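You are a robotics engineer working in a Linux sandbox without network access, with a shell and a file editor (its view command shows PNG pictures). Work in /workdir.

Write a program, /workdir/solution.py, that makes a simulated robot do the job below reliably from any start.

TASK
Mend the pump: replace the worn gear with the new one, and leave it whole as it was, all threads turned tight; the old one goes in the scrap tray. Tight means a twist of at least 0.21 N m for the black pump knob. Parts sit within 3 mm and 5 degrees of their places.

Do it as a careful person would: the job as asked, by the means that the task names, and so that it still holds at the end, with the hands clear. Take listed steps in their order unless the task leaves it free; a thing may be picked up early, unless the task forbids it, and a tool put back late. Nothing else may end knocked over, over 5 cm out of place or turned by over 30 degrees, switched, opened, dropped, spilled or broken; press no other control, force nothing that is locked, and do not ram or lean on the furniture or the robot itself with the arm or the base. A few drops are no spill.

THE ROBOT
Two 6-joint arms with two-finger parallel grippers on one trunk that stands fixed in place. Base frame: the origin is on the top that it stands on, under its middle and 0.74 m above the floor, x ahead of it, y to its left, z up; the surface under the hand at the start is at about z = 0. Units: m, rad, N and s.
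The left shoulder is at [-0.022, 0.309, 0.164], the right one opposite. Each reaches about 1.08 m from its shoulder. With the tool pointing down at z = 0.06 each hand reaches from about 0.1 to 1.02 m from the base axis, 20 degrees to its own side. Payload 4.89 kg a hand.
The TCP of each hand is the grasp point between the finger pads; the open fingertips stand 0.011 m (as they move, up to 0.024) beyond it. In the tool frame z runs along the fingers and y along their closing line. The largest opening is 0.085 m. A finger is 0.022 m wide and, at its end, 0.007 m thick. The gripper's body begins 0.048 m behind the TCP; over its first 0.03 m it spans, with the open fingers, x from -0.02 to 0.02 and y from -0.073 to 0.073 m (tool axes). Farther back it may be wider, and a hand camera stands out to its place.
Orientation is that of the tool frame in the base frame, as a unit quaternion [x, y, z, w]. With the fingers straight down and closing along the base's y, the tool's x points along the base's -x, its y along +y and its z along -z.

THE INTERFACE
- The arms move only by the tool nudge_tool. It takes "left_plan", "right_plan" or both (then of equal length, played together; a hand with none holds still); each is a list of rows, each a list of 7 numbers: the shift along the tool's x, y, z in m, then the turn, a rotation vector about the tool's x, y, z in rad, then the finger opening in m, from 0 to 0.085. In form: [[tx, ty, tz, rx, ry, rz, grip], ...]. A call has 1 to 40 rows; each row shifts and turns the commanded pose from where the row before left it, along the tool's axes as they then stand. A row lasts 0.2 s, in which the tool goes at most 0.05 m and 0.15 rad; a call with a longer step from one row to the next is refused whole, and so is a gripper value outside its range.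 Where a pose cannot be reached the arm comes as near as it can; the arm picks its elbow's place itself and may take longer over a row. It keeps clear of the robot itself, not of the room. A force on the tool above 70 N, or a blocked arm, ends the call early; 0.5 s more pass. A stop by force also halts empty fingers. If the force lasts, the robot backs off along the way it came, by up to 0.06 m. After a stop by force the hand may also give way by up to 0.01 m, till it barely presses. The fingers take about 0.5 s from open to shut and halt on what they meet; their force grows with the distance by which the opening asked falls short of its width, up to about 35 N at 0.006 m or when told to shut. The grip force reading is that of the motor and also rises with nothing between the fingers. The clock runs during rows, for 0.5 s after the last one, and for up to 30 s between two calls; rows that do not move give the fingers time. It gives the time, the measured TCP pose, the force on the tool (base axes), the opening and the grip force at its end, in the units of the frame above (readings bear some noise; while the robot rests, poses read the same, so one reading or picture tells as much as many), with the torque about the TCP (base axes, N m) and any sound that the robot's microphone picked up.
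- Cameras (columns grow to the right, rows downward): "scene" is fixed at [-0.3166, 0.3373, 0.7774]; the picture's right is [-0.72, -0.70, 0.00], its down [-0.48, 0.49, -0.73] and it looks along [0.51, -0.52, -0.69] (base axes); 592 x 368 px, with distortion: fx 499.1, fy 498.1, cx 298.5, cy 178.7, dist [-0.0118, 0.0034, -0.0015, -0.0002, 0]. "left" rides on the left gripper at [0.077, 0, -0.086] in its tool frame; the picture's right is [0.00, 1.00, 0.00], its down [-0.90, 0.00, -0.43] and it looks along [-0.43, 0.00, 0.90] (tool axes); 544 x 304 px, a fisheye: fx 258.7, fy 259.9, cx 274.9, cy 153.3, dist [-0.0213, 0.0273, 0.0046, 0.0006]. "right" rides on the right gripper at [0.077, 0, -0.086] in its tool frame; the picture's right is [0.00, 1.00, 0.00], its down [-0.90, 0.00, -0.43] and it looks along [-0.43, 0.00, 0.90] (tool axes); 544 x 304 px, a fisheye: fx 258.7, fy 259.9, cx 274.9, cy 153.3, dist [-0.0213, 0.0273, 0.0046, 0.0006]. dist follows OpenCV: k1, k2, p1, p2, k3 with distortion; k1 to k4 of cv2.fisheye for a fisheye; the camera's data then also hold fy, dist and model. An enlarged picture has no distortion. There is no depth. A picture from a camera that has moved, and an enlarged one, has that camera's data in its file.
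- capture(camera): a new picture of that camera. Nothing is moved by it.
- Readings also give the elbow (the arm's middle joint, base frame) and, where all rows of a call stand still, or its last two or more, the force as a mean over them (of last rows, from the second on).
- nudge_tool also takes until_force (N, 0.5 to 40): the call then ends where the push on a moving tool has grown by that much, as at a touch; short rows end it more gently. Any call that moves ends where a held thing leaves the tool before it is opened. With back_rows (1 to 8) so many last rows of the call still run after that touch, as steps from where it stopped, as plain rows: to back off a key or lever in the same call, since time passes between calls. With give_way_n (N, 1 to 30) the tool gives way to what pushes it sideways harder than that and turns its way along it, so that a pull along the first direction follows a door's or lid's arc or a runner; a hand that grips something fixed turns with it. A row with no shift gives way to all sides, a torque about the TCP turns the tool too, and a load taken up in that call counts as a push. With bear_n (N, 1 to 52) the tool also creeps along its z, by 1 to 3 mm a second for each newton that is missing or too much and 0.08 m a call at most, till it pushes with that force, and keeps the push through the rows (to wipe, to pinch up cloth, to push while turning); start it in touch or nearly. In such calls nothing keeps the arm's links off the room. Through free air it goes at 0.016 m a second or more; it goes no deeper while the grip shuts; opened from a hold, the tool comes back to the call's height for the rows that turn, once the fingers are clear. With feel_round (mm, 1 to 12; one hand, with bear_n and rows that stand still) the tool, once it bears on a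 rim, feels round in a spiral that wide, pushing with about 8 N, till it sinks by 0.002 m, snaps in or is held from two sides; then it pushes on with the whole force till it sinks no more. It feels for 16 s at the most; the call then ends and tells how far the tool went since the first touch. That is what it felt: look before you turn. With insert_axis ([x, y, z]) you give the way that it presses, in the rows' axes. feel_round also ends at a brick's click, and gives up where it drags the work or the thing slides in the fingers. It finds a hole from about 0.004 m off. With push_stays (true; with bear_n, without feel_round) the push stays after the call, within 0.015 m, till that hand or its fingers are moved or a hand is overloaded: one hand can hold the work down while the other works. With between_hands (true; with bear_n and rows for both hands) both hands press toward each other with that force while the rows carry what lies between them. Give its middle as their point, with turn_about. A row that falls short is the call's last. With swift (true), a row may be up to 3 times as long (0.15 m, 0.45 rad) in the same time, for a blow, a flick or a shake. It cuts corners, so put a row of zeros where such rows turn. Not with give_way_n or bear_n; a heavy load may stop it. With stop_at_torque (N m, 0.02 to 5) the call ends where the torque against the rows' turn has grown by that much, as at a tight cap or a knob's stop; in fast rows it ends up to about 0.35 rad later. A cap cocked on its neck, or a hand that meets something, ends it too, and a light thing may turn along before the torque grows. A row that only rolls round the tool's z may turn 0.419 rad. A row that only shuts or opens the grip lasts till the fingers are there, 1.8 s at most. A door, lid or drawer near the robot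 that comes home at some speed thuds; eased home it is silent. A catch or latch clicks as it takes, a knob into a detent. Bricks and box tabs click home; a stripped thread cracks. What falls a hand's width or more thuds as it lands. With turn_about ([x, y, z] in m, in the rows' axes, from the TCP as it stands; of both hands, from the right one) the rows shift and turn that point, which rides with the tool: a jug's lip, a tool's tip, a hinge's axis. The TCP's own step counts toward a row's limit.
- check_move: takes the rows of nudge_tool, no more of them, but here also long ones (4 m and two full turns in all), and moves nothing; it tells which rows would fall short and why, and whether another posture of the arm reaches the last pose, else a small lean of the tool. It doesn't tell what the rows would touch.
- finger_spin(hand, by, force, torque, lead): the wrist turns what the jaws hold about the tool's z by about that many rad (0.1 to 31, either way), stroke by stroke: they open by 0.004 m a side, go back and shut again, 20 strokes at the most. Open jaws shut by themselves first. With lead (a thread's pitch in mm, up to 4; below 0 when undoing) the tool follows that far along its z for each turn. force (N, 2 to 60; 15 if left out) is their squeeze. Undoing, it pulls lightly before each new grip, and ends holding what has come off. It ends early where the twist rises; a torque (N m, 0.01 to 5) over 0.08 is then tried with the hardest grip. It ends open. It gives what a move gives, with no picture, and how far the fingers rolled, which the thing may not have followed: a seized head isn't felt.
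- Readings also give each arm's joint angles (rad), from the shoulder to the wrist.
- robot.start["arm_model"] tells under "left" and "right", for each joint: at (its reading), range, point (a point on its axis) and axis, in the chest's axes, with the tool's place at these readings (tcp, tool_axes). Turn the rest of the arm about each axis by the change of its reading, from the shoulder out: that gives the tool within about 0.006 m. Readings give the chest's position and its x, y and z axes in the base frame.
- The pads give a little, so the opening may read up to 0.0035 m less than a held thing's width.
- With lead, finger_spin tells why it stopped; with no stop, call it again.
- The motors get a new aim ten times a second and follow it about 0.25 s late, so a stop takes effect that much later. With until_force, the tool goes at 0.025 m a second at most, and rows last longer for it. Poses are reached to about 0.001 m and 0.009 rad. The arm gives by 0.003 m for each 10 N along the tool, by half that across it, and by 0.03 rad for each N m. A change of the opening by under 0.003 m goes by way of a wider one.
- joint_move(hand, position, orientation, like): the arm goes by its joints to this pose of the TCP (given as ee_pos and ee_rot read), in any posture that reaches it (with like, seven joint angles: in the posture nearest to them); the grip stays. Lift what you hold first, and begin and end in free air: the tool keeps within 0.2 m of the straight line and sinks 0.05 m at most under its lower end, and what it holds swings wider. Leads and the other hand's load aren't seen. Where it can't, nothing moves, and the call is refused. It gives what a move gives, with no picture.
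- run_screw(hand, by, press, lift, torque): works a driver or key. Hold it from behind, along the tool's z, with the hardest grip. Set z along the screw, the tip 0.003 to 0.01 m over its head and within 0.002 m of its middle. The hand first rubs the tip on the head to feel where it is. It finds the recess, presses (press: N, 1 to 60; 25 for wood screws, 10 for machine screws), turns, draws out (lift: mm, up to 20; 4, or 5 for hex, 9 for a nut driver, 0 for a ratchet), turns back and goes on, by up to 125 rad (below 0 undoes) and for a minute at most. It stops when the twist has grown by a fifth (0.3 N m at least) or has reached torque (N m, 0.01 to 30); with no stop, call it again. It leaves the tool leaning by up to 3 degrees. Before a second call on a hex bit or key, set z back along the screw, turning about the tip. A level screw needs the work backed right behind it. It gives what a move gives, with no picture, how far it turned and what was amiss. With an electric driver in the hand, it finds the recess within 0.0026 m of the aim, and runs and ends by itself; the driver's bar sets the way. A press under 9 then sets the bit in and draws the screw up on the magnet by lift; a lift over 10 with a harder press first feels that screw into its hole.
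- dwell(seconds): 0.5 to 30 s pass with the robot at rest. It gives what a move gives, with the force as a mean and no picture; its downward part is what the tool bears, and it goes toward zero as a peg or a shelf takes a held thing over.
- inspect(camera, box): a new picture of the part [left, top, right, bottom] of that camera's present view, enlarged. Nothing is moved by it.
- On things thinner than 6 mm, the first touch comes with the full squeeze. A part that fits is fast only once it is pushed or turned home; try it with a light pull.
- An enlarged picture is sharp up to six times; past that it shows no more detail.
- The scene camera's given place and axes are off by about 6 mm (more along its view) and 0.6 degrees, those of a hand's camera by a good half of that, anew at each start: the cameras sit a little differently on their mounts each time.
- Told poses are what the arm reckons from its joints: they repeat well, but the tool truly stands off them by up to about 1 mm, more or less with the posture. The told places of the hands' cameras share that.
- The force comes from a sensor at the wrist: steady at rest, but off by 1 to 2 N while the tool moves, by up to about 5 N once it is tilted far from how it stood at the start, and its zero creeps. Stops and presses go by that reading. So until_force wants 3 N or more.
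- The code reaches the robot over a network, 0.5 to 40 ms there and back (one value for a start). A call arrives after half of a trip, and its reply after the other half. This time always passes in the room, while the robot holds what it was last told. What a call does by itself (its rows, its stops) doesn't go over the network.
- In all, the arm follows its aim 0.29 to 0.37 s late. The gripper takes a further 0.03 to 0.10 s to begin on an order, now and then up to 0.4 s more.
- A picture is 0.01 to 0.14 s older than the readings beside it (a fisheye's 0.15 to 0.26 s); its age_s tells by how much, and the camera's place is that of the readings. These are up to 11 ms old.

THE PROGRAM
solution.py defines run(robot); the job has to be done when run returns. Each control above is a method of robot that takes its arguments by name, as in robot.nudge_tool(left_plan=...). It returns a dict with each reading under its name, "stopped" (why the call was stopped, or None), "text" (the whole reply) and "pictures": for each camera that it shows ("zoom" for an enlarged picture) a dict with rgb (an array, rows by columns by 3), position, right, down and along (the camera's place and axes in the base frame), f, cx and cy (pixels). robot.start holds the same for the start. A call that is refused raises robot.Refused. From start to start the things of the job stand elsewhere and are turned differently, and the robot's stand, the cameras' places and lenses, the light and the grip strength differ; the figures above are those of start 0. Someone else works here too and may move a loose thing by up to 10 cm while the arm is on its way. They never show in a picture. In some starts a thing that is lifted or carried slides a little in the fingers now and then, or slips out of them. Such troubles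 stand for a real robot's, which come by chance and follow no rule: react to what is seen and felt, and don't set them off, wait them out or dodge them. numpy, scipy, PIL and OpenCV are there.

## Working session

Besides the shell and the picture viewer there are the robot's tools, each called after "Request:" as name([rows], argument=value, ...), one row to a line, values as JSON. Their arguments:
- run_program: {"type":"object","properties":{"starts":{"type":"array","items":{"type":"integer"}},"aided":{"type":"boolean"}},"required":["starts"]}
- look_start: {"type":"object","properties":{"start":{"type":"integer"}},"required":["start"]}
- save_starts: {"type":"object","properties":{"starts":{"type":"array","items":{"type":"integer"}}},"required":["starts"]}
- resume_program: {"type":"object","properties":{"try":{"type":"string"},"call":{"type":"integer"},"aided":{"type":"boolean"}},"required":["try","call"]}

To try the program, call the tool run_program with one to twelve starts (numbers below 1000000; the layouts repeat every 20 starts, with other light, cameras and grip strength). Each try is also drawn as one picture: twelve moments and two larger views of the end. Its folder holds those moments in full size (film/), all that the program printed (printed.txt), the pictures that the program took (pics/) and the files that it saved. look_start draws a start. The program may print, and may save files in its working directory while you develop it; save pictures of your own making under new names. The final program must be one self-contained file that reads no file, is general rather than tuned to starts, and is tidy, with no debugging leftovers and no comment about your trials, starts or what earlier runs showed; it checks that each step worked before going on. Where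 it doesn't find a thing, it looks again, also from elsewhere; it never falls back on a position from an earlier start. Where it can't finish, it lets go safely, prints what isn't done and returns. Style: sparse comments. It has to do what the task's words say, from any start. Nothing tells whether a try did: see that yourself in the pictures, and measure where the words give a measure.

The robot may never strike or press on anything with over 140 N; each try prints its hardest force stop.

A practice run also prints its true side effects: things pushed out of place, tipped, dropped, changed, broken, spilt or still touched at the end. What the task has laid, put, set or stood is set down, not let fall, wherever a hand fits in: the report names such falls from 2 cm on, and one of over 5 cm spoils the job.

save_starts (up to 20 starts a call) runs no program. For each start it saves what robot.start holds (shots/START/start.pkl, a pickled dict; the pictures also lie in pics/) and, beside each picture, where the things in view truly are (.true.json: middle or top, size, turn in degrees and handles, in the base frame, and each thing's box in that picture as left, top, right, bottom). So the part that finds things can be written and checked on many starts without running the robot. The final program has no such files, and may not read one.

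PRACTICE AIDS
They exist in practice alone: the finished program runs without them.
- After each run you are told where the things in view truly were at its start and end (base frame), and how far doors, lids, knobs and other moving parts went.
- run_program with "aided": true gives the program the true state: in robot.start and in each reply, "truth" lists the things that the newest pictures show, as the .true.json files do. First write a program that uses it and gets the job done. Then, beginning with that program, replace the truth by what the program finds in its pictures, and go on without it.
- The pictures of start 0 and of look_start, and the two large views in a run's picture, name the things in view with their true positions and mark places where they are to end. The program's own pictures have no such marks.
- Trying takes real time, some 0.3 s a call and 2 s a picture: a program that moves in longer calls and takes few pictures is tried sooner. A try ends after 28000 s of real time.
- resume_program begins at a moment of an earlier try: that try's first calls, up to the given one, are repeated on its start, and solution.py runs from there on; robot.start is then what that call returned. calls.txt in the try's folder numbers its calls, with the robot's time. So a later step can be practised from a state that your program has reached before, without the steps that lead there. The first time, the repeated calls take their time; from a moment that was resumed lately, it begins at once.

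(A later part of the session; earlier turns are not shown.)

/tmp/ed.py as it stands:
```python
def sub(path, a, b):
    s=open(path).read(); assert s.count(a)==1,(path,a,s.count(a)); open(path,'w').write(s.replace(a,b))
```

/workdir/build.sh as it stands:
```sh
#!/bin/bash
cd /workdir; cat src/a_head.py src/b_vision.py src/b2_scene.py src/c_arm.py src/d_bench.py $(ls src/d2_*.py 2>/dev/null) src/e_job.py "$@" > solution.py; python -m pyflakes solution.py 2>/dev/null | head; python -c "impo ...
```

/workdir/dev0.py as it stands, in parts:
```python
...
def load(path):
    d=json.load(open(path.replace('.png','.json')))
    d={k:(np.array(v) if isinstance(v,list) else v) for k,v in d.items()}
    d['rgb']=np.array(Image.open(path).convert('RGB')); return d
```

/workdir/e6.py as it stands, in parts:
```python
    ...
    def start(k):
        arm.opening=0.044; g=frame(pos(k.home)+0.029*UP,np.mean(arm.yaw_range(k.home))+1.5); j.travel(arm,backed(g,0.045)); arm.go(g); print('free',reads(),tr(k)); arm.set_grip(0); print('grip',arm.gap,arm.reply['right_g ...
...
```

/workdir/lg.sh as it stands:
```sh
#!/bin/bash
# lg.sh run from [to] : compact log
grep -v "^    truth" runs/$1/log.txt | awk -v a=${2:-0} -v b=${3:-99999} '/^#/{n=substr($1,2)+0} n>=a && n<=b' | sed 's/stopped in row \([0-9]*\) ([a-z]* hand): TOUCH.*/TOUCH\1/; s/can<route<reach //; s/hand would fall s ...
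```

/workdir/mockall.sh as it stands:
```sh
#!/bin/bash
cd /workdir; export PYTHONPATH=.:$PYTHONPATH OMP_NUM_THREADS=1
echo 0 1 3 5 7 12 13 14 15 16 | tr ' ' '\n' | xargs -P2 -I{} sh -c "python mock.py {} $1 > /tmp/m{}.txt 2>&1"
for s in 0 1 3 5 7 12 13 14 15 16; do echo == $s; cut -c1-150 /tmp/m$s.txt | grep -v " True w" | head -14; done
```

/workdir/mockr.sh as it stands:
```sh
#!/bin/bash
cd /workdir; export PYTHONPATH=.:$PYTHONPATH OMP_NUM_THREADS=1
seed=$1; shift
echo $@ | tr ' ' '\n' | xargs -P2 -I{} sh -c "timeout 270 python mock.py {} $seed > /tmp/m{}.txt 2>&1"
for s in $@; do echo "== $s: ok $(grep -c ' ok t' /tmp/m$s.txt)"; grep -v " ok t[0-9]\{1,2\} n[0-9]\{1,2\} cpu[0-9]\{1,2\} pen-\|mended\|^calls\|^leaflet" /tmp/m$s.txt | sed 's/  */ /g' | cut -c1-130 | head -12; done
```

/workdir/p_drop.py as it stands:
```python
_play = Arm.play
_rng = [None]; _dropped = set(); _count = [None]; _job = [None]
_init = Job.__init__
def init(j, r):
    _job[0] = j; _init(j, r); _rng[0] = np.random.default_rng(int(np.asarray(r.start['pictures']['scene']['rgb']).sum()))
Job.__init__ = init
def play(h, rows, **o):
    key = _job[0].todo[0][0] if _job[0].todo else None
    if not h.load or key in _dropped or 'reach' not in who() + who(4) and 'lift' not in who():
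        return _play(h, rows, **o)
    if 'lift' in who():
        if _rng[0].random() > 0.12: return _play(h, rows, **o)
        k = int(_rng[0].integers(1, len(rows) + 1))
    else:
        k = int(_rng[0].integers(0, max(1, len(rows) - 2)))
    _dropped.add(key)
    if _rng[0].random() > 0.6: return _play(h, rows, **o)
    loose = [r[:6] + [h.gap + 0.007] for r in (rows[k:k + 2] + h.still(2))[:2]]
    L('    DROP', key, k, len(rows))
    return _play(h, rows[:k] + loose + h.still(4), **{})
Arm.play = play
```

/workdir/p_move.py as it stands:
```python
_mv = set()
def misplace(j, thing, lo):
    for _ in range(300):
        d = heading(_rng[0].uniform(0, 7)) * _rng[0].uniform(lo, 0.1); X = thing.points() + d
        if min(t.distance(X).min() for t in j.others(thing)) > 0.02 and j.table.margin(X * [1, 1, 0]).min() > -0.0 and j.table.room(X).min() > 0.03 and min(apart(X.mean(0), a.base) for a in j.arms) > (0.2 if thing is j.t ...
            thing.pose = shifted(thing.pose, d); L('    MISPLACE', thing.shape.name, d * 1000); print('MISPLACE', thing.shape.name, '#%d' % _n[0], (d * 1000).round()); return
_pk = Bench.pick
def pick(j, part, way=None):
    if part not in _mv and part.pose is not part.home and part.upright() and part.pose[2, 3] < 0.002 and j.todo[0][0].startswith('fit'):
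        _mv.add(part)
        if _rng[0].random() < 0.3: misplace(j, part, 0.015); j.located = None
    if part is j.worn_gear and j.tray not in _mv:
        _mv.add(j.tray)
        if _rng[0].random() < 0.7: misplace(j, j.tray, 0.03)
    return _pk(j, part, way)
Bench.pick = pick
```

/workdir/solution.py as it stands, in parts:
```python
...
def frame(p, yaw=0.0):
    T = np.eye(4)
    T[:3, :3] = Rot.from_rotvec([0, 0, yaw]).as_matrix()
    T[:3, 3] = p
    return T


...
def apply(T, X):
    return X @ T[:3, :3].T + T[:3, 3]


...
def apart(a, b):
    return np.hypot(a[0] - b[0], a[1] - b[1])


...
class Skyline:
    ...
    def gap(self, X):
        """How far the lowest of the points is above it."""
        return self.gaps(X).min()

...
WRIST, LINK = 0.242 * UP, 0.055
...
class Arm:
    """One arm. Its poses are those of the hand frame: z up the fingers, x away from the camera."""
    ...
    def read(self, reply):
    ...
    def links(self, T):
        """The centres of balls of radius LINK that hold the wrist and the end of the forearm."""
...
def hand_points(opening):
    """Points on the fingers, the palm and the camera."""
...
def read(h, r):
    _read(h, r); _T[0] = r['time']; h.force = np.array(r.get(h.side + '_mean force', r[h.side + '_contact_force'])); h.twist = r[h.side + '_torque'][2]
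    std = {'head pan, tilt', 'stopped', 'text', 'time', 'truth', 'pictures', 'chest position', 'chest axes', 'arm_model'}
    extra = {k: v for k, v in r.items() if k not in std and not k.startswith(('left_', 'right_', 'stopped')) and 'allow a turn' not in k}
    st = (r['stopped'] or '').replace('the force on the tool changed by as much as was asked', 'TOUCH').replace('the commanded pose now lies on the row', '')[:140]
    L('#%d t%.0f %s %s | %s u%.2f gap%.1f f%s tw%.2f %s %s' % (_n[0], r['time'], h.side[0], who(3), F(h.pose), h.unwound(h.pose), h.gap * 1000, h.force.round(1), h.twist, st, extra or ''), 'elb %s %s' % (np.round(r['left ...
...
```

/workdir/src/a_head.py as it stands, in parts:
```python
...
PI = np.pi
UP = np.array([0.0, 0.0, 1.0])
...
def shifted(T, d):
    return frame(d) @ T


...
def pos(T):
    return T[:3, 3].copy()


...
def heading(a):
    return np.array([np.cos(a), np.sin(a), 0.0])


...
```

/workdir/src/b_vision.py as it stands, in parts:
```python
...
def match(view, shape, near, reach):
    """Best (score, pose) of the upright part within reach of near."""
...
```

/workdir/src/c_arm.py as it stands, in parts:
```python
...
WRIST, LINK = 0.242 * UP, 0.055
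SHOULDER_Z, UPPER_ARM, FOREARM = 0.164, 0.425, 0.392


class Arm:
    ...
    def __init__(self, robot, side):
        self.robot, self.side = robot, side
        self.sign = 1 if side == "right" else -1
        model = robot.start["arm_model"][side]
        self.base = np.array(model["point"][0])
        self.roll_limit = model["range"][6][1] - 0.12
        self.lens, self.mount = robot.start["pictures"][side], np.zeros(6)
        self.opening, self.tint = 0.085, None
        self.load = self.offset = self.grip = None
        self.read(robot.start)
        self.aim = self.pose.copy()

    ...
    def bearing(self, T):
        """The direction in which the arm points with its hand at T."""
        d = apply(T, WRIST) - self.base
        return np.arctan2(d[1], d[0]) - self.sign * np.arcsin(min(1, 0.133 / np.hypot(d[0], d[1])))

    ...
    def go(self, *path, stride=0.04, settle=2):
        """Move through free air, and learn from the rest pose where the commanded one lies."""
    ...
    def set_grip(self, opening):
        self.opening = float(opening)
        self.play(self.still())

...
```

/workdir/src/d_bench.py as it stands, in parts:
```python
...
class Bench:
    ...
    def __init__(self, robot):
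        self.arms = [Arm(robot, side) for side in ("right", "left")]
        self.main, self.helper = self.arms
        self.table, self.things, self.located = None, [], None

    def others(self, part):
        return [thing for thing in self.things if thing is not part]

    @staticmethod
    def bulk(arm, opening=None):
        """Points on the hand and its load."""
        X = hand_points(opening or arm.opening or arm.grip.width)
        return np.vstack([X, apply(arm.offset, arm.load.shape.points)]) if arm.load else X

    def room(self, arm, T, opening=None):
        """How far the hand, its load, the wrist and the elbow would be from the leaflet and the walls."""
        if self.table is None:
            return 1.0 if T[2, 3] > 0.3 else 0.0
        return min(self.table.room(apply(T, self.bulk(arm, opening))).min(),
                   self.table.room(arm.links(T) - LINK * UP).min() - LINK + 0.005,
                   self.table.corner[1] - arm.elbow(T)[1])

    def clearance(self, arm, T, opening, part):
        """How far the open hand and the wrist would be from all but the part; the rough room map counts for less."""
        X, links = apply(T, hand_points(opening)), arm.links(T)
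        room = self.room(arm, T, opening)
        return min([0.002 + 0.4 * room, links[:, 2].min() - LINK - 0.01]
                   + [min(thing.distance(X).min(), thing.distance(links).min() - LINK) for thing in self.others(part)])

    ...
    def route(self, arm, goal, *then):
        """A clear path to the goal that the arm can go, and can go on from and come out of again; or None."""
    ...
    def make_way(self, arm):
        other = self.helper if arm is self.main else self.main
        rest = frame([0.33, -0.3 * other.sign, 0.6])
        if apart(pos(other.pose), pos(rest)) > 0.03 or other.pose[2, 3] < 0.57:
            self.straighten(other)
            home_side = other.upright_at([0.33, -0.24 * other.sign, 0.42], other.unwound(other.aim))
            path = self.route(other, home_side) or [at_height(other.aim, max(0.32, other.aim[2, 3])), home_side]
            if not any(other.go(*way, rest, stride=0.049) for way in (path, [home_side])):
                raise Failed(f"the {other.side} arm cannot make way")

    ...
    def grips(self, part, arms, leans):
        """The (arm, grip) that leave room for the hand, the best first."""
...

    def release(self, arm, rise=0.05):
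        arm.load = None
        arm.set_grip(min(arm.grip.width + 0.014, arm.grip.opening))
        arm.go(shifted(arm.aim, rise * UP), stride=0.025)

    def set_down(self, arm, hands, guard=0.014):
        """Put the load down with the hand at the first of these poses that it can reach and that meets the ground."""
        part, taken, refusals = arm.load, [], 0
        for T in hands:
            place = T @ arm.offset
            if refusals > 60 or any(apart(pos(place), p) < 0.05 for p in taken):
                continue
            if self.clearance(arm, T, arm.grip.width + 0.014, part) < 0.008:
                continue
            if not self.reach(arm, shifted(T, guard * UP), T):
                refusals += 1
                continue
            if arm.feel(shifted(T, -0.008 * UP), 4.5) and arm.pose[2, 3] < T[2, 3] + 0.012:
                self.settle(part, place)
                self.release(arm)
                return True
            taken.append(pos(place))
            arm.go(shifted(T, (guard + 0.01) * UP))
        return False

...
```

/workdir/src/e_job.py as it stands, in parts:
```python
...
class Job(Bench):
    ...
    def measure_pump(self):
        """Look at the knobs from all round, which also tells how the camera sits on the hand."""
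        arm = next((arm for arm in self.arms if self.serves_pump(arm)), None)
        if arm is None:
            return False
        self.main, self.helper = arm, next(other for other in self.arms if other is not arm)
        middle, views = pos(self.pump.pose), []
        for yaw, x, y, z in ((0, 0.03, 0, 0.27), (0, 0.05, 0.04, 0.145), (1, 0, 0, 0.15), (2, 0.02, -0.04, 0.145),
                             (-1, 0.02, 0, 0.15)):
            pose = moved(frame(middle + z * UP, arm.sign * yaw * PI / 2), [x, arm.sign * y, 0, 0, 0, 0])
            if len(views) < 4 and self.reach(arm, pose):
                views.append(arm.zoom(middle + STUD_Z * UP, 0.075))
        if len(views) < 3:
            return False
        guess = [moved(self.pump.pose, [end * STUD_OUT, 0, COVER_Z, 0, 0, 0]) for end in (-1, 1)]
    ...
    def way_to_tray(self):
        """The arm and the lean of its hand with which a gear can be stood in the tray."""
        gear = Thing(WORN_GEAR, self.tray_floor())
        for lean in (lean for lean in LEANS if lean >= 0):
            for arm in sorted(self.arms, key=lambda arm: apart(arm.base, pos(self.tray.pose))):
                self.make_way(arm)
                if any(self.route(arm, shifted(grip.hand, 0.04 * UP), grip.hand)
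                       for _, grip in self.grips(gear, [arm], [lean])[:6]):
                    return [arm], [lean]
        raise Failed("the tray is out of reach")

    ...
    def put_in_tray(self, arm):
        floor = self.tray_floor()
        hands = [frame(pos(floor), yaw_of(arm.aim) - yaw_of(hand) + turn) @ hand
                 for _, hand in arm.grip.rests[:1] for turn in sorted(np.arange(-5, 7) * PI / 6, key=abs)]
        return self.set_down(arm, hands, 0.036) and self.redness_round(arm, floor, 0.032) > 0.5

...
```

```bash
cd /workdir && cat > stats.py <<'EOF'
import sys,glob,re,collections
import numpy as np
S=collections.defaultdict(list); odd=collections.defaultdict(list)
for pat in sys.argv[1:]:
  for d in sorted(glob.glob(f'runs/{pat}_start*')):
    s=d.split('start')[1]; loads=collections.defaultdict(list)
    for l in open(d+'/log.txt'):
        m=re.match(r'\s+(match|refine) (\S+) #(\d+) (.*?) (-?[\d.]+) \[',l)
        if m:
            k=m[2].split('<'); 
            if k[0]=='look_at_load': loads[(m[3],m[4])].append(float(m[5]))
            else: S[(m[1],k[1],m[4])].append((float(m[5]),s,m[3]))
        m=re.match(r'\s+fit_freely \S+ #(\d+) (.*?) n\d.*-> ([\d.]+)',l)
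        if m: S[('fit','',m[2])].append((float(m[3]),s,m[1]))
        if l.strip().startswith('calibrate'):
            v=[float(x) for x in re.findall(r'[\d.]+',l[l.rindex('['):])]; S[('calib','','')].append((round(float(np.median(v)),2),s,''))
        if l.startswith('#'):
            w=l.split()[3]
            m=re.search(r"\{'(.*?)'",l)
            if m: odd[re.sub(r'\d+','N',m[1])[:70]+' @'+w].append(s+l.split()[0])
            if 'TOUCH' in l and 'feel<set_down' not in w and 'feel<seat' not in w: odd['touch @'+w].append(s+l.split()[0])
            if w.startswith('play<seat'): odd['search @'+w].append(s+l.split()[0])
            if 'stopped' in l and 'TOUCH' not in l and 'torque grew' not in l: odd[re.sub(r'\d+','N',l[l.index('stopped'):][:70])+' @'+w].append(s+l.split()[0])
    for (n,name),v in loads.items(): S[('load',str(len(v)),name)].append((max(v),s,n))
for k,v in sorted(S.items()):
    v.sort(); print(k,len(v),'med %.2f'%v[len(v)//2][0],' '.join('%.2f@%s#%s'%x for x in v[:5]))
for k,v in sorted(odd.items()): print(len(v),k,' '.join(v[:6]))
EOF
python stats.py 017 018 | cut -c1-220
```

```text
('calib', '', '') 24 med 0.91 0.85@21# 0.86@153# 0.86@195# 0.89@33# 0.89@35#
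('fit', '', 'cover') 3 med 0.88 0.82@21#225 0.88@33#190 0.95@33#214
('fit', '', 'knob') 6 med 0.97 0.23@21#90 0.94@21#105 0.97@21#268 0.97@28#129 0.98@140#260
('fit', '', 'worn gear') 2 med 0.92 0.89@35#185 0.92@36#220
('load', '3', 'cover') 19 med 0.94 0.81@140#187 0.81@153#171 0.82@195#207 0.85@38#171 0.86@22#172
('load', '3', 'knob') 44 med 0.93 0.78@20#251 0.78@21#279 0.78@21#327 0.80@30#233 0.81@29#254
('load', '3', 'new gear') 24 med 0.96 0.85@140#169 0.88@153#153 0.92@176#248 0.92@37#154 0.94@21#185
('load', '6', 'cover') 5 med 0.92 0.78@21#236 0.91@33#225 0.92@30#170 0.93@24#229 0.98@28#186
('load', '6', 'knob') 4 med 0.93 0.92@34#245 0.93@26#262 0.93@26#311 1.00@23#185
('match', 'check_result', 'knob') 48 med 0.89 0.82@27#274 0.85@33#329 0.86@140#311 0.86@153#274 0.86@20#291
('match', 'gear_in_chamber', 'new gear') 24 med 0.84 0.79@153#160 0.79@176#255 0.79@27#160 0.79@36#314 0.79@39#190
('match', 'gear_in_chamber', 'worn gear') 24 med 0.92 0.89@27#129 0.90@195#129 0.90@39#130 0.91@153#129 0.91@21#161
('match', 'pick', 'cover') 26 med 0.93 0.86@140#179 0.86@20#180 0.88@21#228 0.89@153#163 0.89@27#163
('match', 'pick', 'knob') 51 med 0.85 0.46@29#177 0.47@140#242 0.70@36#380 0.73@30#225 0.76@176#321
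('match', 'pick', 'new gear') 31 med 0.92 0.87@37#146 0.90@153#145 0.90@176#225 0.90@20#161 0.90@27#145
('match', 'pick', 'worn gear') 11 med 0.97 0.94@25#203 0.95@36#264 0.96@36#190 0.96@36#226 0.97@176#203
('refine', 'check_result', 'knob') 48 med 0.83 0.71@20#292 0.73@140#312 0.77@23#275 0.78@27#274 0.78@30#274
('refine', 'gear_in_chamber', 'new gear') 24 med 0.84 0.73@28#175 0.74@23#159 0.75@35#229 0.78@32#175 0.80@21#192
('refine', 'gear_in_chamber', 'worn gear') 24 med 0.91 0.87@23#127 0.89@21#161 0.89@26#129 0.89@27#129 0.89@31#128
('refine', 'pick', 'cover') 26 med 0.96 0.54@33#217 0.57@33#163 0.58@21#195 0.58@21#228 0.65@22#164
('refine', 'pick', 'knob') 51 med 0.93 0.00@29#177 0.01@140#242 0.81@34#286 0.81@39#255 0.82@23#226
('refine', 'pick', 'new gear') 31 med 0.99 0.92@20#144 0.94@140#143 0.96@176#225 0.96@21#177 0.96@31#144
('refine', 'pick', 'worn gear') 11 med 0.90 0.74@25#203 0.82@176#203 0.84@36#264 0.85@36#190 0.85@36#226
1 right hand out of reach, approached as far as the arm can @go<make_way<reach 34#152
1 right hand out of reach, approached as far as the arm can @go<release<set_down 34#145
2 stopped in row N (right hand): the held thing left the tool; the comm @go<reach<seat 21#202 33#170
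2 stopped in row N (right hand): the held thing left the tool; the comma @go<lose_load<play 21#71 28#110
1 the right tool went since the first touch @seat<fit<fit_knob 24#247
```

```bash
cd /workdir && W=170 ./lg.sh 018_start33 161 171 | head -16; W=170 ./lg.sh 018_start34 140 153 | head -16;  grep -n "^#145\|^#152" runs/018_start34/log.txt | cut -c100-420; ls runs/018_start33/pics | grep png | tr '\n' ' '; cat mont.py
```

```text
#162 t305 r go<reach<hover_over | [280.4 -59.7 86.7] y-0.1 t0.3 u-0.00 gap70.7 f[0.1 -0.1 -0.2] tw0.01 
 match look<pick<fetch #163 cover 0.95 [282.3 -60. 0. ] y0.0 t0.0
 refine look<pick<fetch #163 cover 0.57 [282.3 -60.8 0. ] y0.6 t0.0
#164 t306 r go<grasp<pick | [282.3 -60.5 65. ] y0.3 t0.3 u0.01 gap70.7 f[-0.1 -0.5 -0.4] tw0.01 
#165 t309 r feel<grasp<pick | [282.1 -60.3 25.5] y0.9 t0.4 u0.02 gap70.7 f[0.2 0. 0.5] tw0.02 
#166 t310 r go<grasp<pick | [282.1 -60.3 25.6] y0.9 t0.4 u0.02 gap70.7 f[0.4 -0.1 0.2] tw0.02 
#167 t312 r set_grip<grasp<pick | [282. -60.3 25.7] y0.9 t0.4 u0.02 gap56.4 f[0. -0.2 0.1] tw0.02 
#168 t313 r feel<lift<pick | [281.7 -60.6 37.7] y0.9 t0.4 u0.02 gap56.4 f[0.2 -0.8 -3.2] tw0.00 
#170 t315 r go<reach<seat | [281.6 -7.1 123.7] y35.3 t0.2 u0.62 gap0.0 f[-0.1 -0.5 -0.6] tw0.01 stopped in row 11 (right hand): the held thing left the tool; the commande
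#171 t317 r go<lose_load<play | [281.8 -7.3 123.7] y35.2 t0.1 u0.61 gap0.0 f[-0. -0.3 -0.6] tw0.01 
#141 t280 r go<reach<set_down | [81.2 158.4 58.4] y45.8 t0.3 u0.80 gap12.0 f[0.8 0.1 -0.5] tw-0.02 
#142 t282 r go<reach<set_down | [81.2 158.3 58.3] y45.3 t0.3 u0.79 gap12.0 f[0.8 0.3 -0.6] tw0.00 
#143 t283 r feel<set_down<set_aside | [80.5 159.4 43. ] y45.3 t0.3 u0.79 gap12.0 f[0.4 0.7 0. ] tw0.01 TOUCH5
#144 t284 r set_grip<release<set_down | [80.5 159.5 43. ] y45.3 t0.4 u0.79 gap26.5 f[0.3 0.3 -0.1] tw0.00 
#145 t285 r go<release<set_down | [80.6 159.4 49.8] y45.3 t0.4 u0.79 gap26.5 f[0.2 0.8 -0.8] tw-0.02 {'right hand out of reach, approached as far as the arm can': 'row 1 
 no right row 1 (row 1: the arm would meet the other arm; short by 0.035 m and 0.0 rad; ano
 (6 refusals)
#152 t287 r go<make_way<reach | [80. 158.6 49.1] y45.3 t0.3 u0.79 gap84.9 f[-1.3 -2.7 -2.9] tw0.18 {'right hand out of reach, approached as far as the arm can': 'row 1 (r
#153 t292 r go<make_way<reach | [331.6 -297.4 600.8] y0.2 t0.1 u0.00 gap85.1 f[-0.4 0.1 0.3] tw-0.02 
] tw-0.02  {'right hand out of reach, approached as far as the arm can': 'row 1 (row 1: the arm would meet the other arm; short by 0.018 m and 0.0 rad)'} 
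tw0.18  {'right hand out of reach, approached as far as the arm can': 'row 1 (row 1: the arm would meet the other arm; short by 0.045 m and 0.0 rad)', 'the left upper arm leant on something, up to 10 N': ''} 
000_left.png 000_right.png 000_scene.png 008_right.png 012_right.png 018_left.png 026_zoom.png 030_zoom.png 033_zoom.png 037_zoom.png 161_zoom.png 175_right.png 178_zoom.png 187_zoom.png 195_zoom.png 198_zoom.png 211_right.png 214_right.png 217_zoom.png 221_zoom.png 224_zoom.png 227_zoom.png 244_zoom.png 247_zoom.png 250_zoom.png 253_zoom.png 257_zoom.png 265_zoom.png 273_zoom.png 281_zoom.png 326_zoom.png 334_zoom.png 376_zoom.png 377_zoom.png import sys
from PIL import Image, ImageDraw
def mont(files, out, cols=3, scale=1.0, label=True):
    ims=[Image.open(f).convert('RGB') for f in files]
    ims=[im.resize((int(im.width*scale),int(im.height*scale)),Image.LANCZOS) for im in ims]
    w=max(i.width for i in ims); h=max(i.height for i in ims)
    rows=(len(ims)+cols-1)//cols
    M=Image.new('RGB',(w*cols,h*rows))
    for i,im in enumerate(ims):
        if label: ImageDraw.Draw(im).text((3,3),files[i].split('runs/')[-1].replace('/pics',''),fill=(255,255,0))
        M.paste(im,((i%cols)*w,(i//cols)*h))
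    M.save(out)
if __name__=='__main__':
    mont(sys.argv[4:],sys.argv[1],int(sys.argv[2]),float(sys.argv[3]))
```

```bash
cd /workdir && cat > t14.py <<'EOF'
import sys,glob,re,pickle
exec(open('solution.py').read().split('import sys, time, traceback')[0])
class R: start=pickle.load(open('shots/0/start.pkl','rb'))
A={'r':Arm(R,'right'),'l':Arm(R,'left')}
print(A['l'].base, np.round(R.start['arm_model']['left']['point'][:4],3).tolist())
out=[]
for d in sorted(sum((glob.glob(f'runs/{p}_start*') for p in sys.argv[1:]),[])):
    best=[]
    for l in open(d+'/log.txt'):
        m=re.match(r'#(\d+) t\d+ (\w) (\S+) \| \[(.*?)\] y(\S+) t(\S+) u\S+ gap(\S+)',l)
        if not m or float(m[6])>3: continue
        T=frame(np.array(m[4].split(),float)/1000,np.radians(float(m[5]))); a=A[m[2]]
        S=np.array([0.05,0.282*a.sign])
        h=apart(apply(T,hand_points(float(m[7])/1000)).T,S).min(); k=apart(a.links(T).T,S).min()-LINK
        best.append((round(min(h,k),3),round(h,3),round(k,3),m[1],m[2],m[3],m[4],m[5]))
    best.sort(); out.append((best[0],d[5:]))
for b,d in sorted(out)[:12]: print(d,*b)
EOF
python t14.py 015 016 017 018 | cut -c1-170
```

```text
[0.06 0.42 0.  ] [[0.06, 0.42, 0.0], [-0.022, 0.309, 0.0], [-0.022, 0.309, 0.0], [0.07, 0.404, 0.425]]
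018_start34 0.056 0.056 0.072 152 r go<make_way<reach  80.  158.6  49.1 45.3
016_start5 0.056 0.056 0.103 421 r go<reach<views_round 151.3 161.2 165.1 -14.7
017_start21 0.071 0.071 0.088 213 r go<reach<views_round 173.  208.1 175.6 -81.2
016_start1 0.072 0.072 0.093 406 r go<reach<views_round 122.1 153.3 165.5 -11.9
015_start11 0.078 0.078 0.134 280 r play<go<reach 205.5 174.2 166.2 -18.2
015_start17 0.085 0.085 0.142 557 r play<go<reach 207.8 163.8 162.  -19.1
018_start195 0.098 0.098 0.115 138 r go<reach<set_down 199.4 200.4  56.8 90.0
018_start35 0.098 0.098 0.115 140 r go<reach<set_down 199.5 200.4  57.1 90.0
018_start39 0.098 0.098 0.116 139 r go<reach<set_down 199.5 199.9  56.1 89.8
017_start22 0.105 0.105 0.126 139 r feel<set_down<put_in_tray 227.5 248.6  47.  89.8
017_start31 0.106 0.106 0.127 138 r feel<set_down<put_in_tray 228.  245.7  46.  90.0
015_start19 0.115 0.157 0.115 159 r play<go<reach 260.1 378.1  82.6 89.8
```

```bash
cd /workdir && cat > /tmp/e4.py <<'EOF'
import sys; sys.path.insert(0,'/tmp')
from ed import sub
p='/workdir/src/c_arm.py'
sub(p,'''SHOULDER_Z, UPPER_ARM, FOREARM = 0.164, 0.425, 0.392
''','''SHOULDER_Z, SHOULDER_OUT, UPPER_ARM, FOREARM = 0.164, 0.138, 0.425, 0.392
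''')
sub(p,'''        self.roll_limit = model["range"][6][1] - 0.12
''','''        self.roll_limit = model["range"][6][1] - 0.12
        self.rest = frame([0.33, -0.3 * self.sign, 0.6])
        self.shoulder_at_rest = self.base + SHOULDER_OUT * heading(self.bearing(self.rest) + self.sign * PI / 2)
''')
p='/workdir/src/d_bench.py'
sub(p,'''    @staticmethod
    def bulk(''','''    def other_arm(self, arm):
        return self.helper if arm is self.main else self.main

    @staticmethod
    def bulk(''')
sub(p,'''        """How far the hand, its load, the wrist and the elbow would be from the leaflet and the walls."""
''','''        """How far the hand, its load, the wrist and the elbow would be from leaflet, walls and the idle arm."""
''')
sub(p,'''        return min(self.table.room(apply(T, self.bulk(arm, opening))).min(),
''','''        X = apply(T, self.bulk(arm, opening))
        return min(self.table.room(X).min(), apart(X.T, self.other_arm(arm).shoulder_at_rest).min() - LINK - 0.01,
''')
sub(p,'''        other = self.helper if arm is self.main else self.main
        rest = frame([0.33, -0.3 * other.sign, 0.6])
        if apart(pos(other.pose), pos(rest)) > 0.03 or other.pose[2, 3] < 0.57:
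''','''        other = self.other_arm(arm)
        if np.linalg.norm(pos(other.pose) - pos(other.rest)) > 0.03:
''')
sub(p,'other.go(*way, rest, stride','other.go(*way, other.rest, stride')
p='/workdir/src/e_job.py'
sub(p,'''        self.main, self.helper = arm, next(other for other in self.arms if other is not arm)
''','''        self.main, self.helper = arm, self.other_arm(arm)
''')
EOF
python /tmp/e4.py && ./build.sh dbg.py && python mont.py /tmp/a.png 2 1 runs/018_start33/pics/198_zoom.png runs/018_start33/pics/257_zoom.png $(ls runs/017_start21/pics/*_zoom.png | sed -n '17p') $(ls runs/017_start22/pics/*_zoom.png | sed -n '9p'); ./mockall.sh | grep -v "^calls\|mended" | tr '\n' ' ' | cut -c1-1500
```

```text
1827 solution.py
== 0 leaflet -19 == 1 leaflet -19 == 3 leaflet -18 == 5    right worn gear False w12 [178.  -36.4  30. ] y72.0 t0.0 pick [178.  -36.4  72. ] y90.0 t0.0 place 90 0 t206 n123 cpu7 leaflet -26 == 7 leaflet -50 == 12 leaflet -46 == 13 leaflet -32 == 14    right worn gear False w12 [176.   63.6  30. ] y72.0 t0.0 pick [176.   63.6  72. ] y90.0 t0.0 place 90 0 t209 n122 cpu6 leaflet -50 == 15    right worn gear False w12 [180.   12.6  30. ] y72.0 t0.0 pick [180.   12.6  72. ] y90.0 t0.0 place 90 0 t210 n123 cpu6 leaflet -30 == 16    right worn gear False w12 [130.  -87.4  30. ] y72.0 t0.0 pick [130.  -87.4  72. ] y90.0 t0.0 place 90 0 t218 n124 cpu6    right worn gear False w12 [220. 120.   0.] y72.0 t0.0 pick [220. 120.  42.] y-0.0 t0.0 place -0 0 t246 n146 cpu8    right worn gear False w12 [230. 120.   0.] y72.0 t0.0 pick [230. 120.  42.] y-0.0 t0.0 place -0 0 t271 n168 cpu9    right worn gear False w12 [230. 120.   0.] y72.0 t0.0 pick [230. 120.  42.] y-0.0 t0.0 place -0 0 t296 n190 cpu11    right worn gear False w12 [230. 120.   0.] y72.0 t0.0 pick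 [230. 120.  42.] y-0.0 t0.0 place -0 0 t320 n212 cpu13 Stopped (Failed): the worn gear could not be put in the tray Not done: put the worn gear in the tray; fit the new gear; fit the cover; fit and tighten the first knob; fit and tighten the second knob; check the r leaflet -18 
```

View /tmp/a.png

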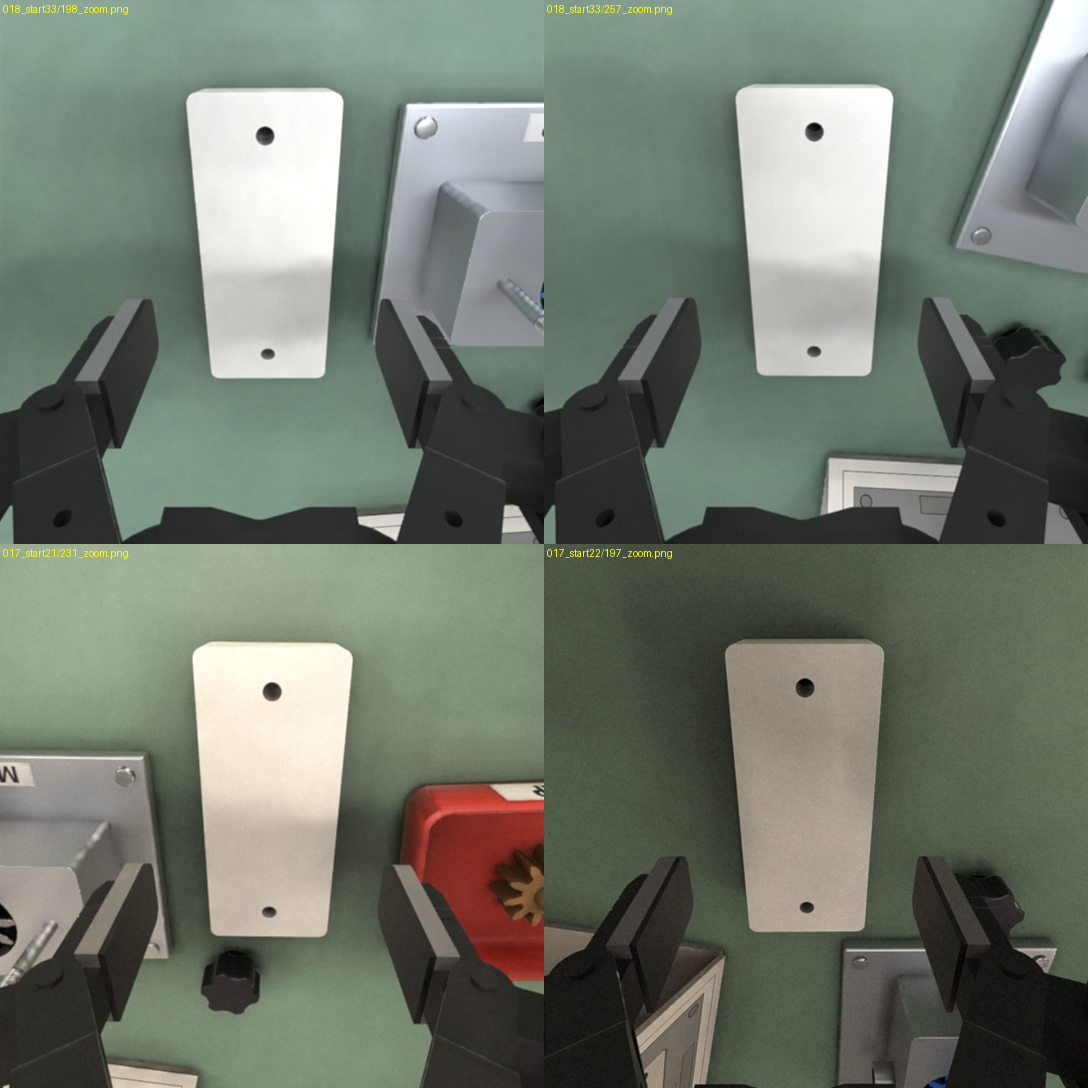

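```bash
cd /workdir && cat > /tmp/e5.py <<'EOF'
import sys; sys.path.insert(0,'/tmp')
from ed import sub
p='/workdir/src/d_bench.py'
sub(p,'''            if self.clearance(arm, T, arm.grip.width + 0.014, part) < 0.008:
                continue
''','''            if not self.can_let_go(arm, T, arm.grip.width, part):
                continue
''')
sub(p,'''    def release(self, arm, rise=0.05):
        arm.load = None
        arm.set_grip(min(arm.grip.width + 0.014, arm.grip.opening))
        arm.go(shifted(arm.aim, rise * UP), stride=0.025)
''','''    def can_let_go(self, arm, T, width, part):
        return self.clearance(arm, T, width + 0.014, part) > 0.008

    def release(self, arm):
        arm.load = None
        arm.set_grip(min(arm.grip.width + 0.014, arm.grip.opening))
        arm.go(shifted(arm.aim, 0.05 * UP), stride=0.025)
''')
p='/workdir/src/e_job.py'
sub(p,'''                if any(self.route(arm, shifted(grip.hand, 0.04 * UP), grip.hand)
                       for _, grip in self.grips(gear, [arm], [lean])[:6]):
''','''                hands = [grip.hand for _, grip in self.grips(gear, [arm], [lean])
                         if self.can_let_go(arm, grip.hand, grip.width, gear)]
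                if any(self.route(arm, shifted(T, 0.04 * UP), T) for T in hands[:6]):
''')
EOF
python /tmp/e5.py && ./build.sh dbg.py && for s in 16 5 14 15; do PYTHONPATH=.:$PYTHONPATH python mock.py $s | grep "worn\|mended\|Stop" | cut -c1-150; done; W=150 ./lg.sh 018_start36 150 290 | grep "set_down\|no \|refus\|fit_freely" | head -40
```

```text
1831 solution.py
   right worn gear False w12 [130.  -87.4  30. ] y72.0 t0.0 pick [130.  -87.4  72. ] y90.0 t0.0 place 90 0 t218 n124 cpu7
   right worn gear True w12 [220. 120.   0.] y72.0 t0.0 pick [130.  -87.4  72. ] y90.0 t0.0 place 90 0 t226 n129 cpu7
   left worn gear True w12 [129.8 194.    4. ] y72.0 t0.0 pick [227.5 124.3  43.8] y30.0 t28.6 place 30 29 t255 n152 cpu10
The pump is mended.
   right worn gear False w12 [178.  -36.4  30. ] y72.0 t0.0 pick [178.  -36.4  72. ] y90.0 t0.0 place 90 0 t206 n123 cpu6
   right worn gear True w12 [270.  90.   0.] y27.0 t0.0 pick [178.  -36.4  72. ] y90.0 t0.0 place 45 0 t213 n128 cpu6
   left worn gear True w12 [176.2 249.1   4. ] y36.0 t0.0 pick [269.4  90.   42.9] y0.0 t17.2 place 0 17 t242 n163 cpu8
The pump is mended.
   right worn gear False w12 [176.   63.6  30. ] y72.0 t0.0 pick [176.   63.6  72. ] y90.0 t0.0 place 90 0 t209 n122 cpu5
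   right worn gear True w12 [200. 200.   0.] y72.0 t0.0 pick [176.   63.6  72. ] y90.0 t0.0 place 90 0 t217 n127 cpu5
   left worn gear True w12 [178.2 329.7   4. ] y42.0 t0.0 pick [207.5 204.3  43.8] y30.0 t28.6 place -0 29 t247 n160 cpu8
The pump is mended.
   right worn gear False w12 [180.   12.6  30. ] y72.0 t0.0 pick [180.   12.6  72. ] y90.0 t0.0 place 90 0 t210 n123 cpu6
   right worn gear True w12 [200. 200.   0.] y72.0 t0.0 pick [180.   12.6  72. ] y90.0 t0.0 place 90 0 t218 n128 cpu7
   left worn gear True w12 [177.6 294.1   4. ] y42.0 t0.0 pick [199.4 200.   42.9] y0.0 t17.2 place -30 17 t247 n153 cpu9
The pump is mended.
#163 t290 r go<reach<set_down | [239.9 70.4 56.6] y89.8 t0.0 u1.57 gap11.8 f[-0.4 -0.3 -0.3] tw0.01 
#164 t291 r feel<set_down<set_aside | [239.9 70.3 42.2] y89.8 t0.0 u1.57 gap11.8 f[-0.2 0.2 1. ] tw0.00 TOUCH5
#165 t292 r set_grip<release<set_down | [239.9 70.3 42.1] y89.8 t0.0 u1.57 gap26.3 f[-0.5 -0.1 0.2] tw0.01 
#166 t294 r go<release<set_down | [239.9 70.3 92. ] y89.8 t0.0 u1.57 gap26.3 f[-0.9 -0.3 -0.5] tw0.00 
 no can<route<way_to_tray right row 3, 4, 5 (row 3: the arm would meet the other arm; short by 0.062 m and 0.0 ra
 (12 refusals)
 no right row 4, 5 (row 4: the arm would meet the other arm; short by 0.011 m and 0.035 rad
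 (2 refusals)
 no right row 2, 3 (row 2: the arm would meet the robot's body; short by 0.099 m and 0.96 r
 fit_freely fit_freely<examine<locate #220 worn gear n4 spot [152. 56. 12.] -> 0.92 [154.7 58.8 -0.2] y39.8 t0.1 axis [-0. -0. 1.] mid [154.67 58.77 7
#234 t396 l go<reach<set_down | [219.6 109.6 57.2] y-3.7 t17.0 u-0.06 gap11.8 f[0.3 -0.6 1. ] tw-0.04 elb [0.047, 0.42] [0.052, 0.426]
#235 t397 l feel<set_down<set_aside | [219.6 109.7 43.1] y-3.7 t17.0 u-0.06 gap11.8 f[0.8 -0.8 2. ] tw-0.01 TOUCH5
#236 t398 l set_grip<release<set_down | [219.6 109.7 43. ] y-3.7 t17.0 u-0.06 gap26.3 f[0.5 -1. 1.1] tw-0.01 elb [0.06, 0.412] [0.064, 0.417]
#237 t400 l go<release<set_down | [219.5 109.5 92.6] y-3.7 t17.0 u-0.06 gap26.3 f[0. -0.7 0.7] tw-0.08 elb [0.021, 0.438] [0.025, 0.444]
 no can<route<way_to_tray right row 3, 4, 5 (row 3: the arm would meet the other arm; short by 0.063 m and 0.0 ra
 (12 refusals)
#272 t436 l go<reach<set_down | [127.8 199.2 82.4] y0.0 t17.0 u0.00 gap11.8 f[0.1 -0.7 0.7] tw-0.07 elb [-0.134, 0.511] [-0.13, 0.518]
#273 t438 l feel<set_down<put_in_tray | [127.4 199.4 48. ] y0.0 t17.0 u0.00 gap11.8 f[0.2 -0.5 1.4] tw-0.04 TOUCH9
#274 t440 l set_grip<release<set_down | [127.4 199.5 48.7] y0.0 t17.0 u-0.00 gap26.3 f[0.6 -0.6 1.5] tw-0.03 elb [-0.105, 0.496] [-0.1, 0.503]
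#275 t441 l go<release<set_down | [127.2 199.5 98.3] y0.0 t17.0 u-0.00 gap26.3 f[-0.2 -0.9 0.8] tw-0.06 elb [-0.146, 0.517] [-0.142, 0.524]
 no right row 5 (row 5: the arm would meet the robot's body; short by 0.04 m and 0.0 rad; a
 (2 refusals)
```

```bash
cd /workdir && W=150 ./lg.sh 018_start36 221 234 | head -24; W=150 ./lg.sh 018_start36 260 272 | head -24
```

```text
#222 t377 r go<make_way<reach | [331.1 -299.9 598.8] y-0.1 t0.1 u-0.00 gap85.1 f[-0.8 0.4 -0.6] tw0.00 
#223 t378 r go<make_way<reach | [330.4 -300.6 599.7] y-0.1 t0.1 u-0.00 gap85.1 f[-0.4 0.2 -0.7] tw0.00 
#225 t382 l go<reach<hover_over | [160.7 58.9 104.5] y-3.7 t17.2 u-0.06 gap32.9 f[0.9 -1. 1.1] tw-0.04 elb [0.032, 0.439] [0.037, 0.444]
 match look<pick<scrap_gear #226 worn gear 0.96 [155.2 62. 0. ] y3.0 t0.0
 refine look<pick<scrap_gear #226 worn gear 0.85 [155.2 62.4 0. ] y3.6 t0.0
#227 t384 l go<grasp<pick | [153.7 62.5 83.2] y-3.7 t17.2 u-0.06 gap32.9 f[0.7 -0.8 1.3] tw-0.07 elb [0.039, 0.431] [0.044, 0.436]
#228 t386 l feel<grasp<pick | [155.2 61.8 43.3] y-3.7 t17.2 u-0.06 gap32.9 f[0.3 -1.1 1.1] tw-0.05 elb [0.067, 0.403] [0.072, 0.407]
#229 t387 l go<grasp<pick | [155.1 61.9 43.3] y-3.7 t17.2 u-0.06 gap32.9 f[0.3 -1.1 1.1] tw-0.05 elb [0.067, 0.403] [0.072, 0.407]
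#230 t388 l set_grip<grasp<pick | [155.2 61.9 43.3] y-3.8 t17.3 u-0.07 gap11.8 f[0.1 -1.2 1.3] tw-0.07 elb [0.067, 0.403] [0.072, 0.408]
#231 t390 l feel<lift<pick | [155.1 61.9 54.9] y-3.8 t17.3 u-0.07 gap11.8 f[0.2 -1. -0.1] tw-0.07 elb [0.058, 0.412] [0.063, 0.416]
#232 t392 l go<straighten<reach | [155.2 62.5 160.3] y-3.7 t0.2 u-0.06 gap11.8 f[-0. 0.1 -1.4] tw0.00 elb [-0.009, 0.502] [-0.003, 0.506]
#234 t396 l go<reach<set_down | [219.6 109.6 57.2] y-3.7 t17.0 u-0.06 gap11.8 f[0.3 -0.6 1. ] tw-0.04 elb [0.047, 0.42] [0.052, 0.426]
#263 t422 l go<reach<hover_over | [225.1 109.5 104.9] y0.2 t17.2 u0.00 gap32.6 f[0.4 -1. 0.6] tw-0.06 elb [0.013, 0.442] [0.017, 0.448]
 match look<pick<scrap_gear #264 worn gear 0.95 [219.9 113.3 0. ] y3.0 t0.0
 refine look<pick<scrap_gear #264 worn gear 0.84 [220. 113.1 0. ] y4.0 t0.0
#265 t423 l go<grasp<pick | [218.9 112.5 83. ] y0.2 t17.2 u0.00 gap32.6 f[0.7 -1. 1.2] tw-0.06 elb [0.022, 0.436] [0.026, 0.442]
#266 t426 l feel<grasp<pick | [219.3 112.2 43.6] y-0.3 t17.4 u-0.01 gap32.6 f[-0.6 -1.2 1.1] tw-0.06 elb [0.056, 0.414] [0.06, 0.42]
#267 t427 l go<grasp<pick | [219.4 112.2 43.8] y-0.3 t17.4 u-0.01 gap32.6 f[-0.2 -1.1 1.1] tw-0.05 elb [0.055, 0.415] [0.06, 0.42]
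#268 t428 l set_grip<grasp<pick | [219.4 112.2 43.9] y-0.3 t17.4 u-0.01 gap11.8 f[-0.4 -1. 1.6] tw-0.07 elb [0.055, 0.415] [0.06, 0.42]
#269 t429 l feel<lift<pick | [219.2 112.2 55.3] y-0.3 t17.4 u-0.01 gap11.8 f[0.1 -0.5 0.4] tw-0.05 elb [0.045, 0.421] [0.05, 0.427]
#270 t432 l go<straighten<reach | [219.2 112.2 160.2] y-0.2 t0.4 u-0.00 gap11.8 f[0. -0. -0.6] tw-0.01 elb [-0.05, 0.502] [-0.045, 0.507]
#272 t436 l go<reach<set_down | [127.8 199.2 82.4] y0.0 t17.0 u0.00 gap11.8 f[0.1 -0.7 0.7] tw-0.07 elb [-0.134, 0.511] [-0.13, 0.518]
```

```bash
cd /workdir && cat > /tmp/e6.py <<'EOF'
import sys; sys.path.insert(0,'/tmp')
from ed import sub
p='/workdir/src/e_job.py'
sub(p,'sorted(np.arange(-5, 7) * PI / 6, key=abs)]','sorted(np.arange(-17, 19) * PI / 18, key=abs)]')
EOF
python /tmp/e6.py && ./build.sh dbg.py && ./mockall.sh | grep -v "^calls" | sed 's/pick.*//' | tr '\n' ' ' | cut -c1-1200; echo; ./mockr.sh 7 1 16 | cut -c1-140
```

```text
1831 solution.py
== 0 The pump is mended. leaflet -19 == 1 The pump is mended. leaflet -19 == 3 The pump is mended. leaflet -18 == 5    right worn gear False w12 [178.  -36.4  30. ] y72.0 t0.0  The pump is mended. leaflet -26 == 7 The pump is mended. leaflet -50 == 12 The pump is mended. leaflet -46 == 13 The pump is mended. leaflet -32 == 14    right worn gear False w12 [176.   63.6  30. ] y72.0 t0.0  The pump is mended. leaflet -50 == 15    right worn gear False w12 [180.   12.6  30. ] y72.0 t0.0  The pump is mended. leaflet -30 == 16    right worn gear False w12 [130.  -87.4  30. ] y72.0 t0.0  The pump is mended. leaflet -18 

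== 1: ok 11
== 16: ok 11
```

```bash
cd /workdir && ./build.sh dbg.py p_drop.py p_move.py
```

```text
1868 solution.py
```

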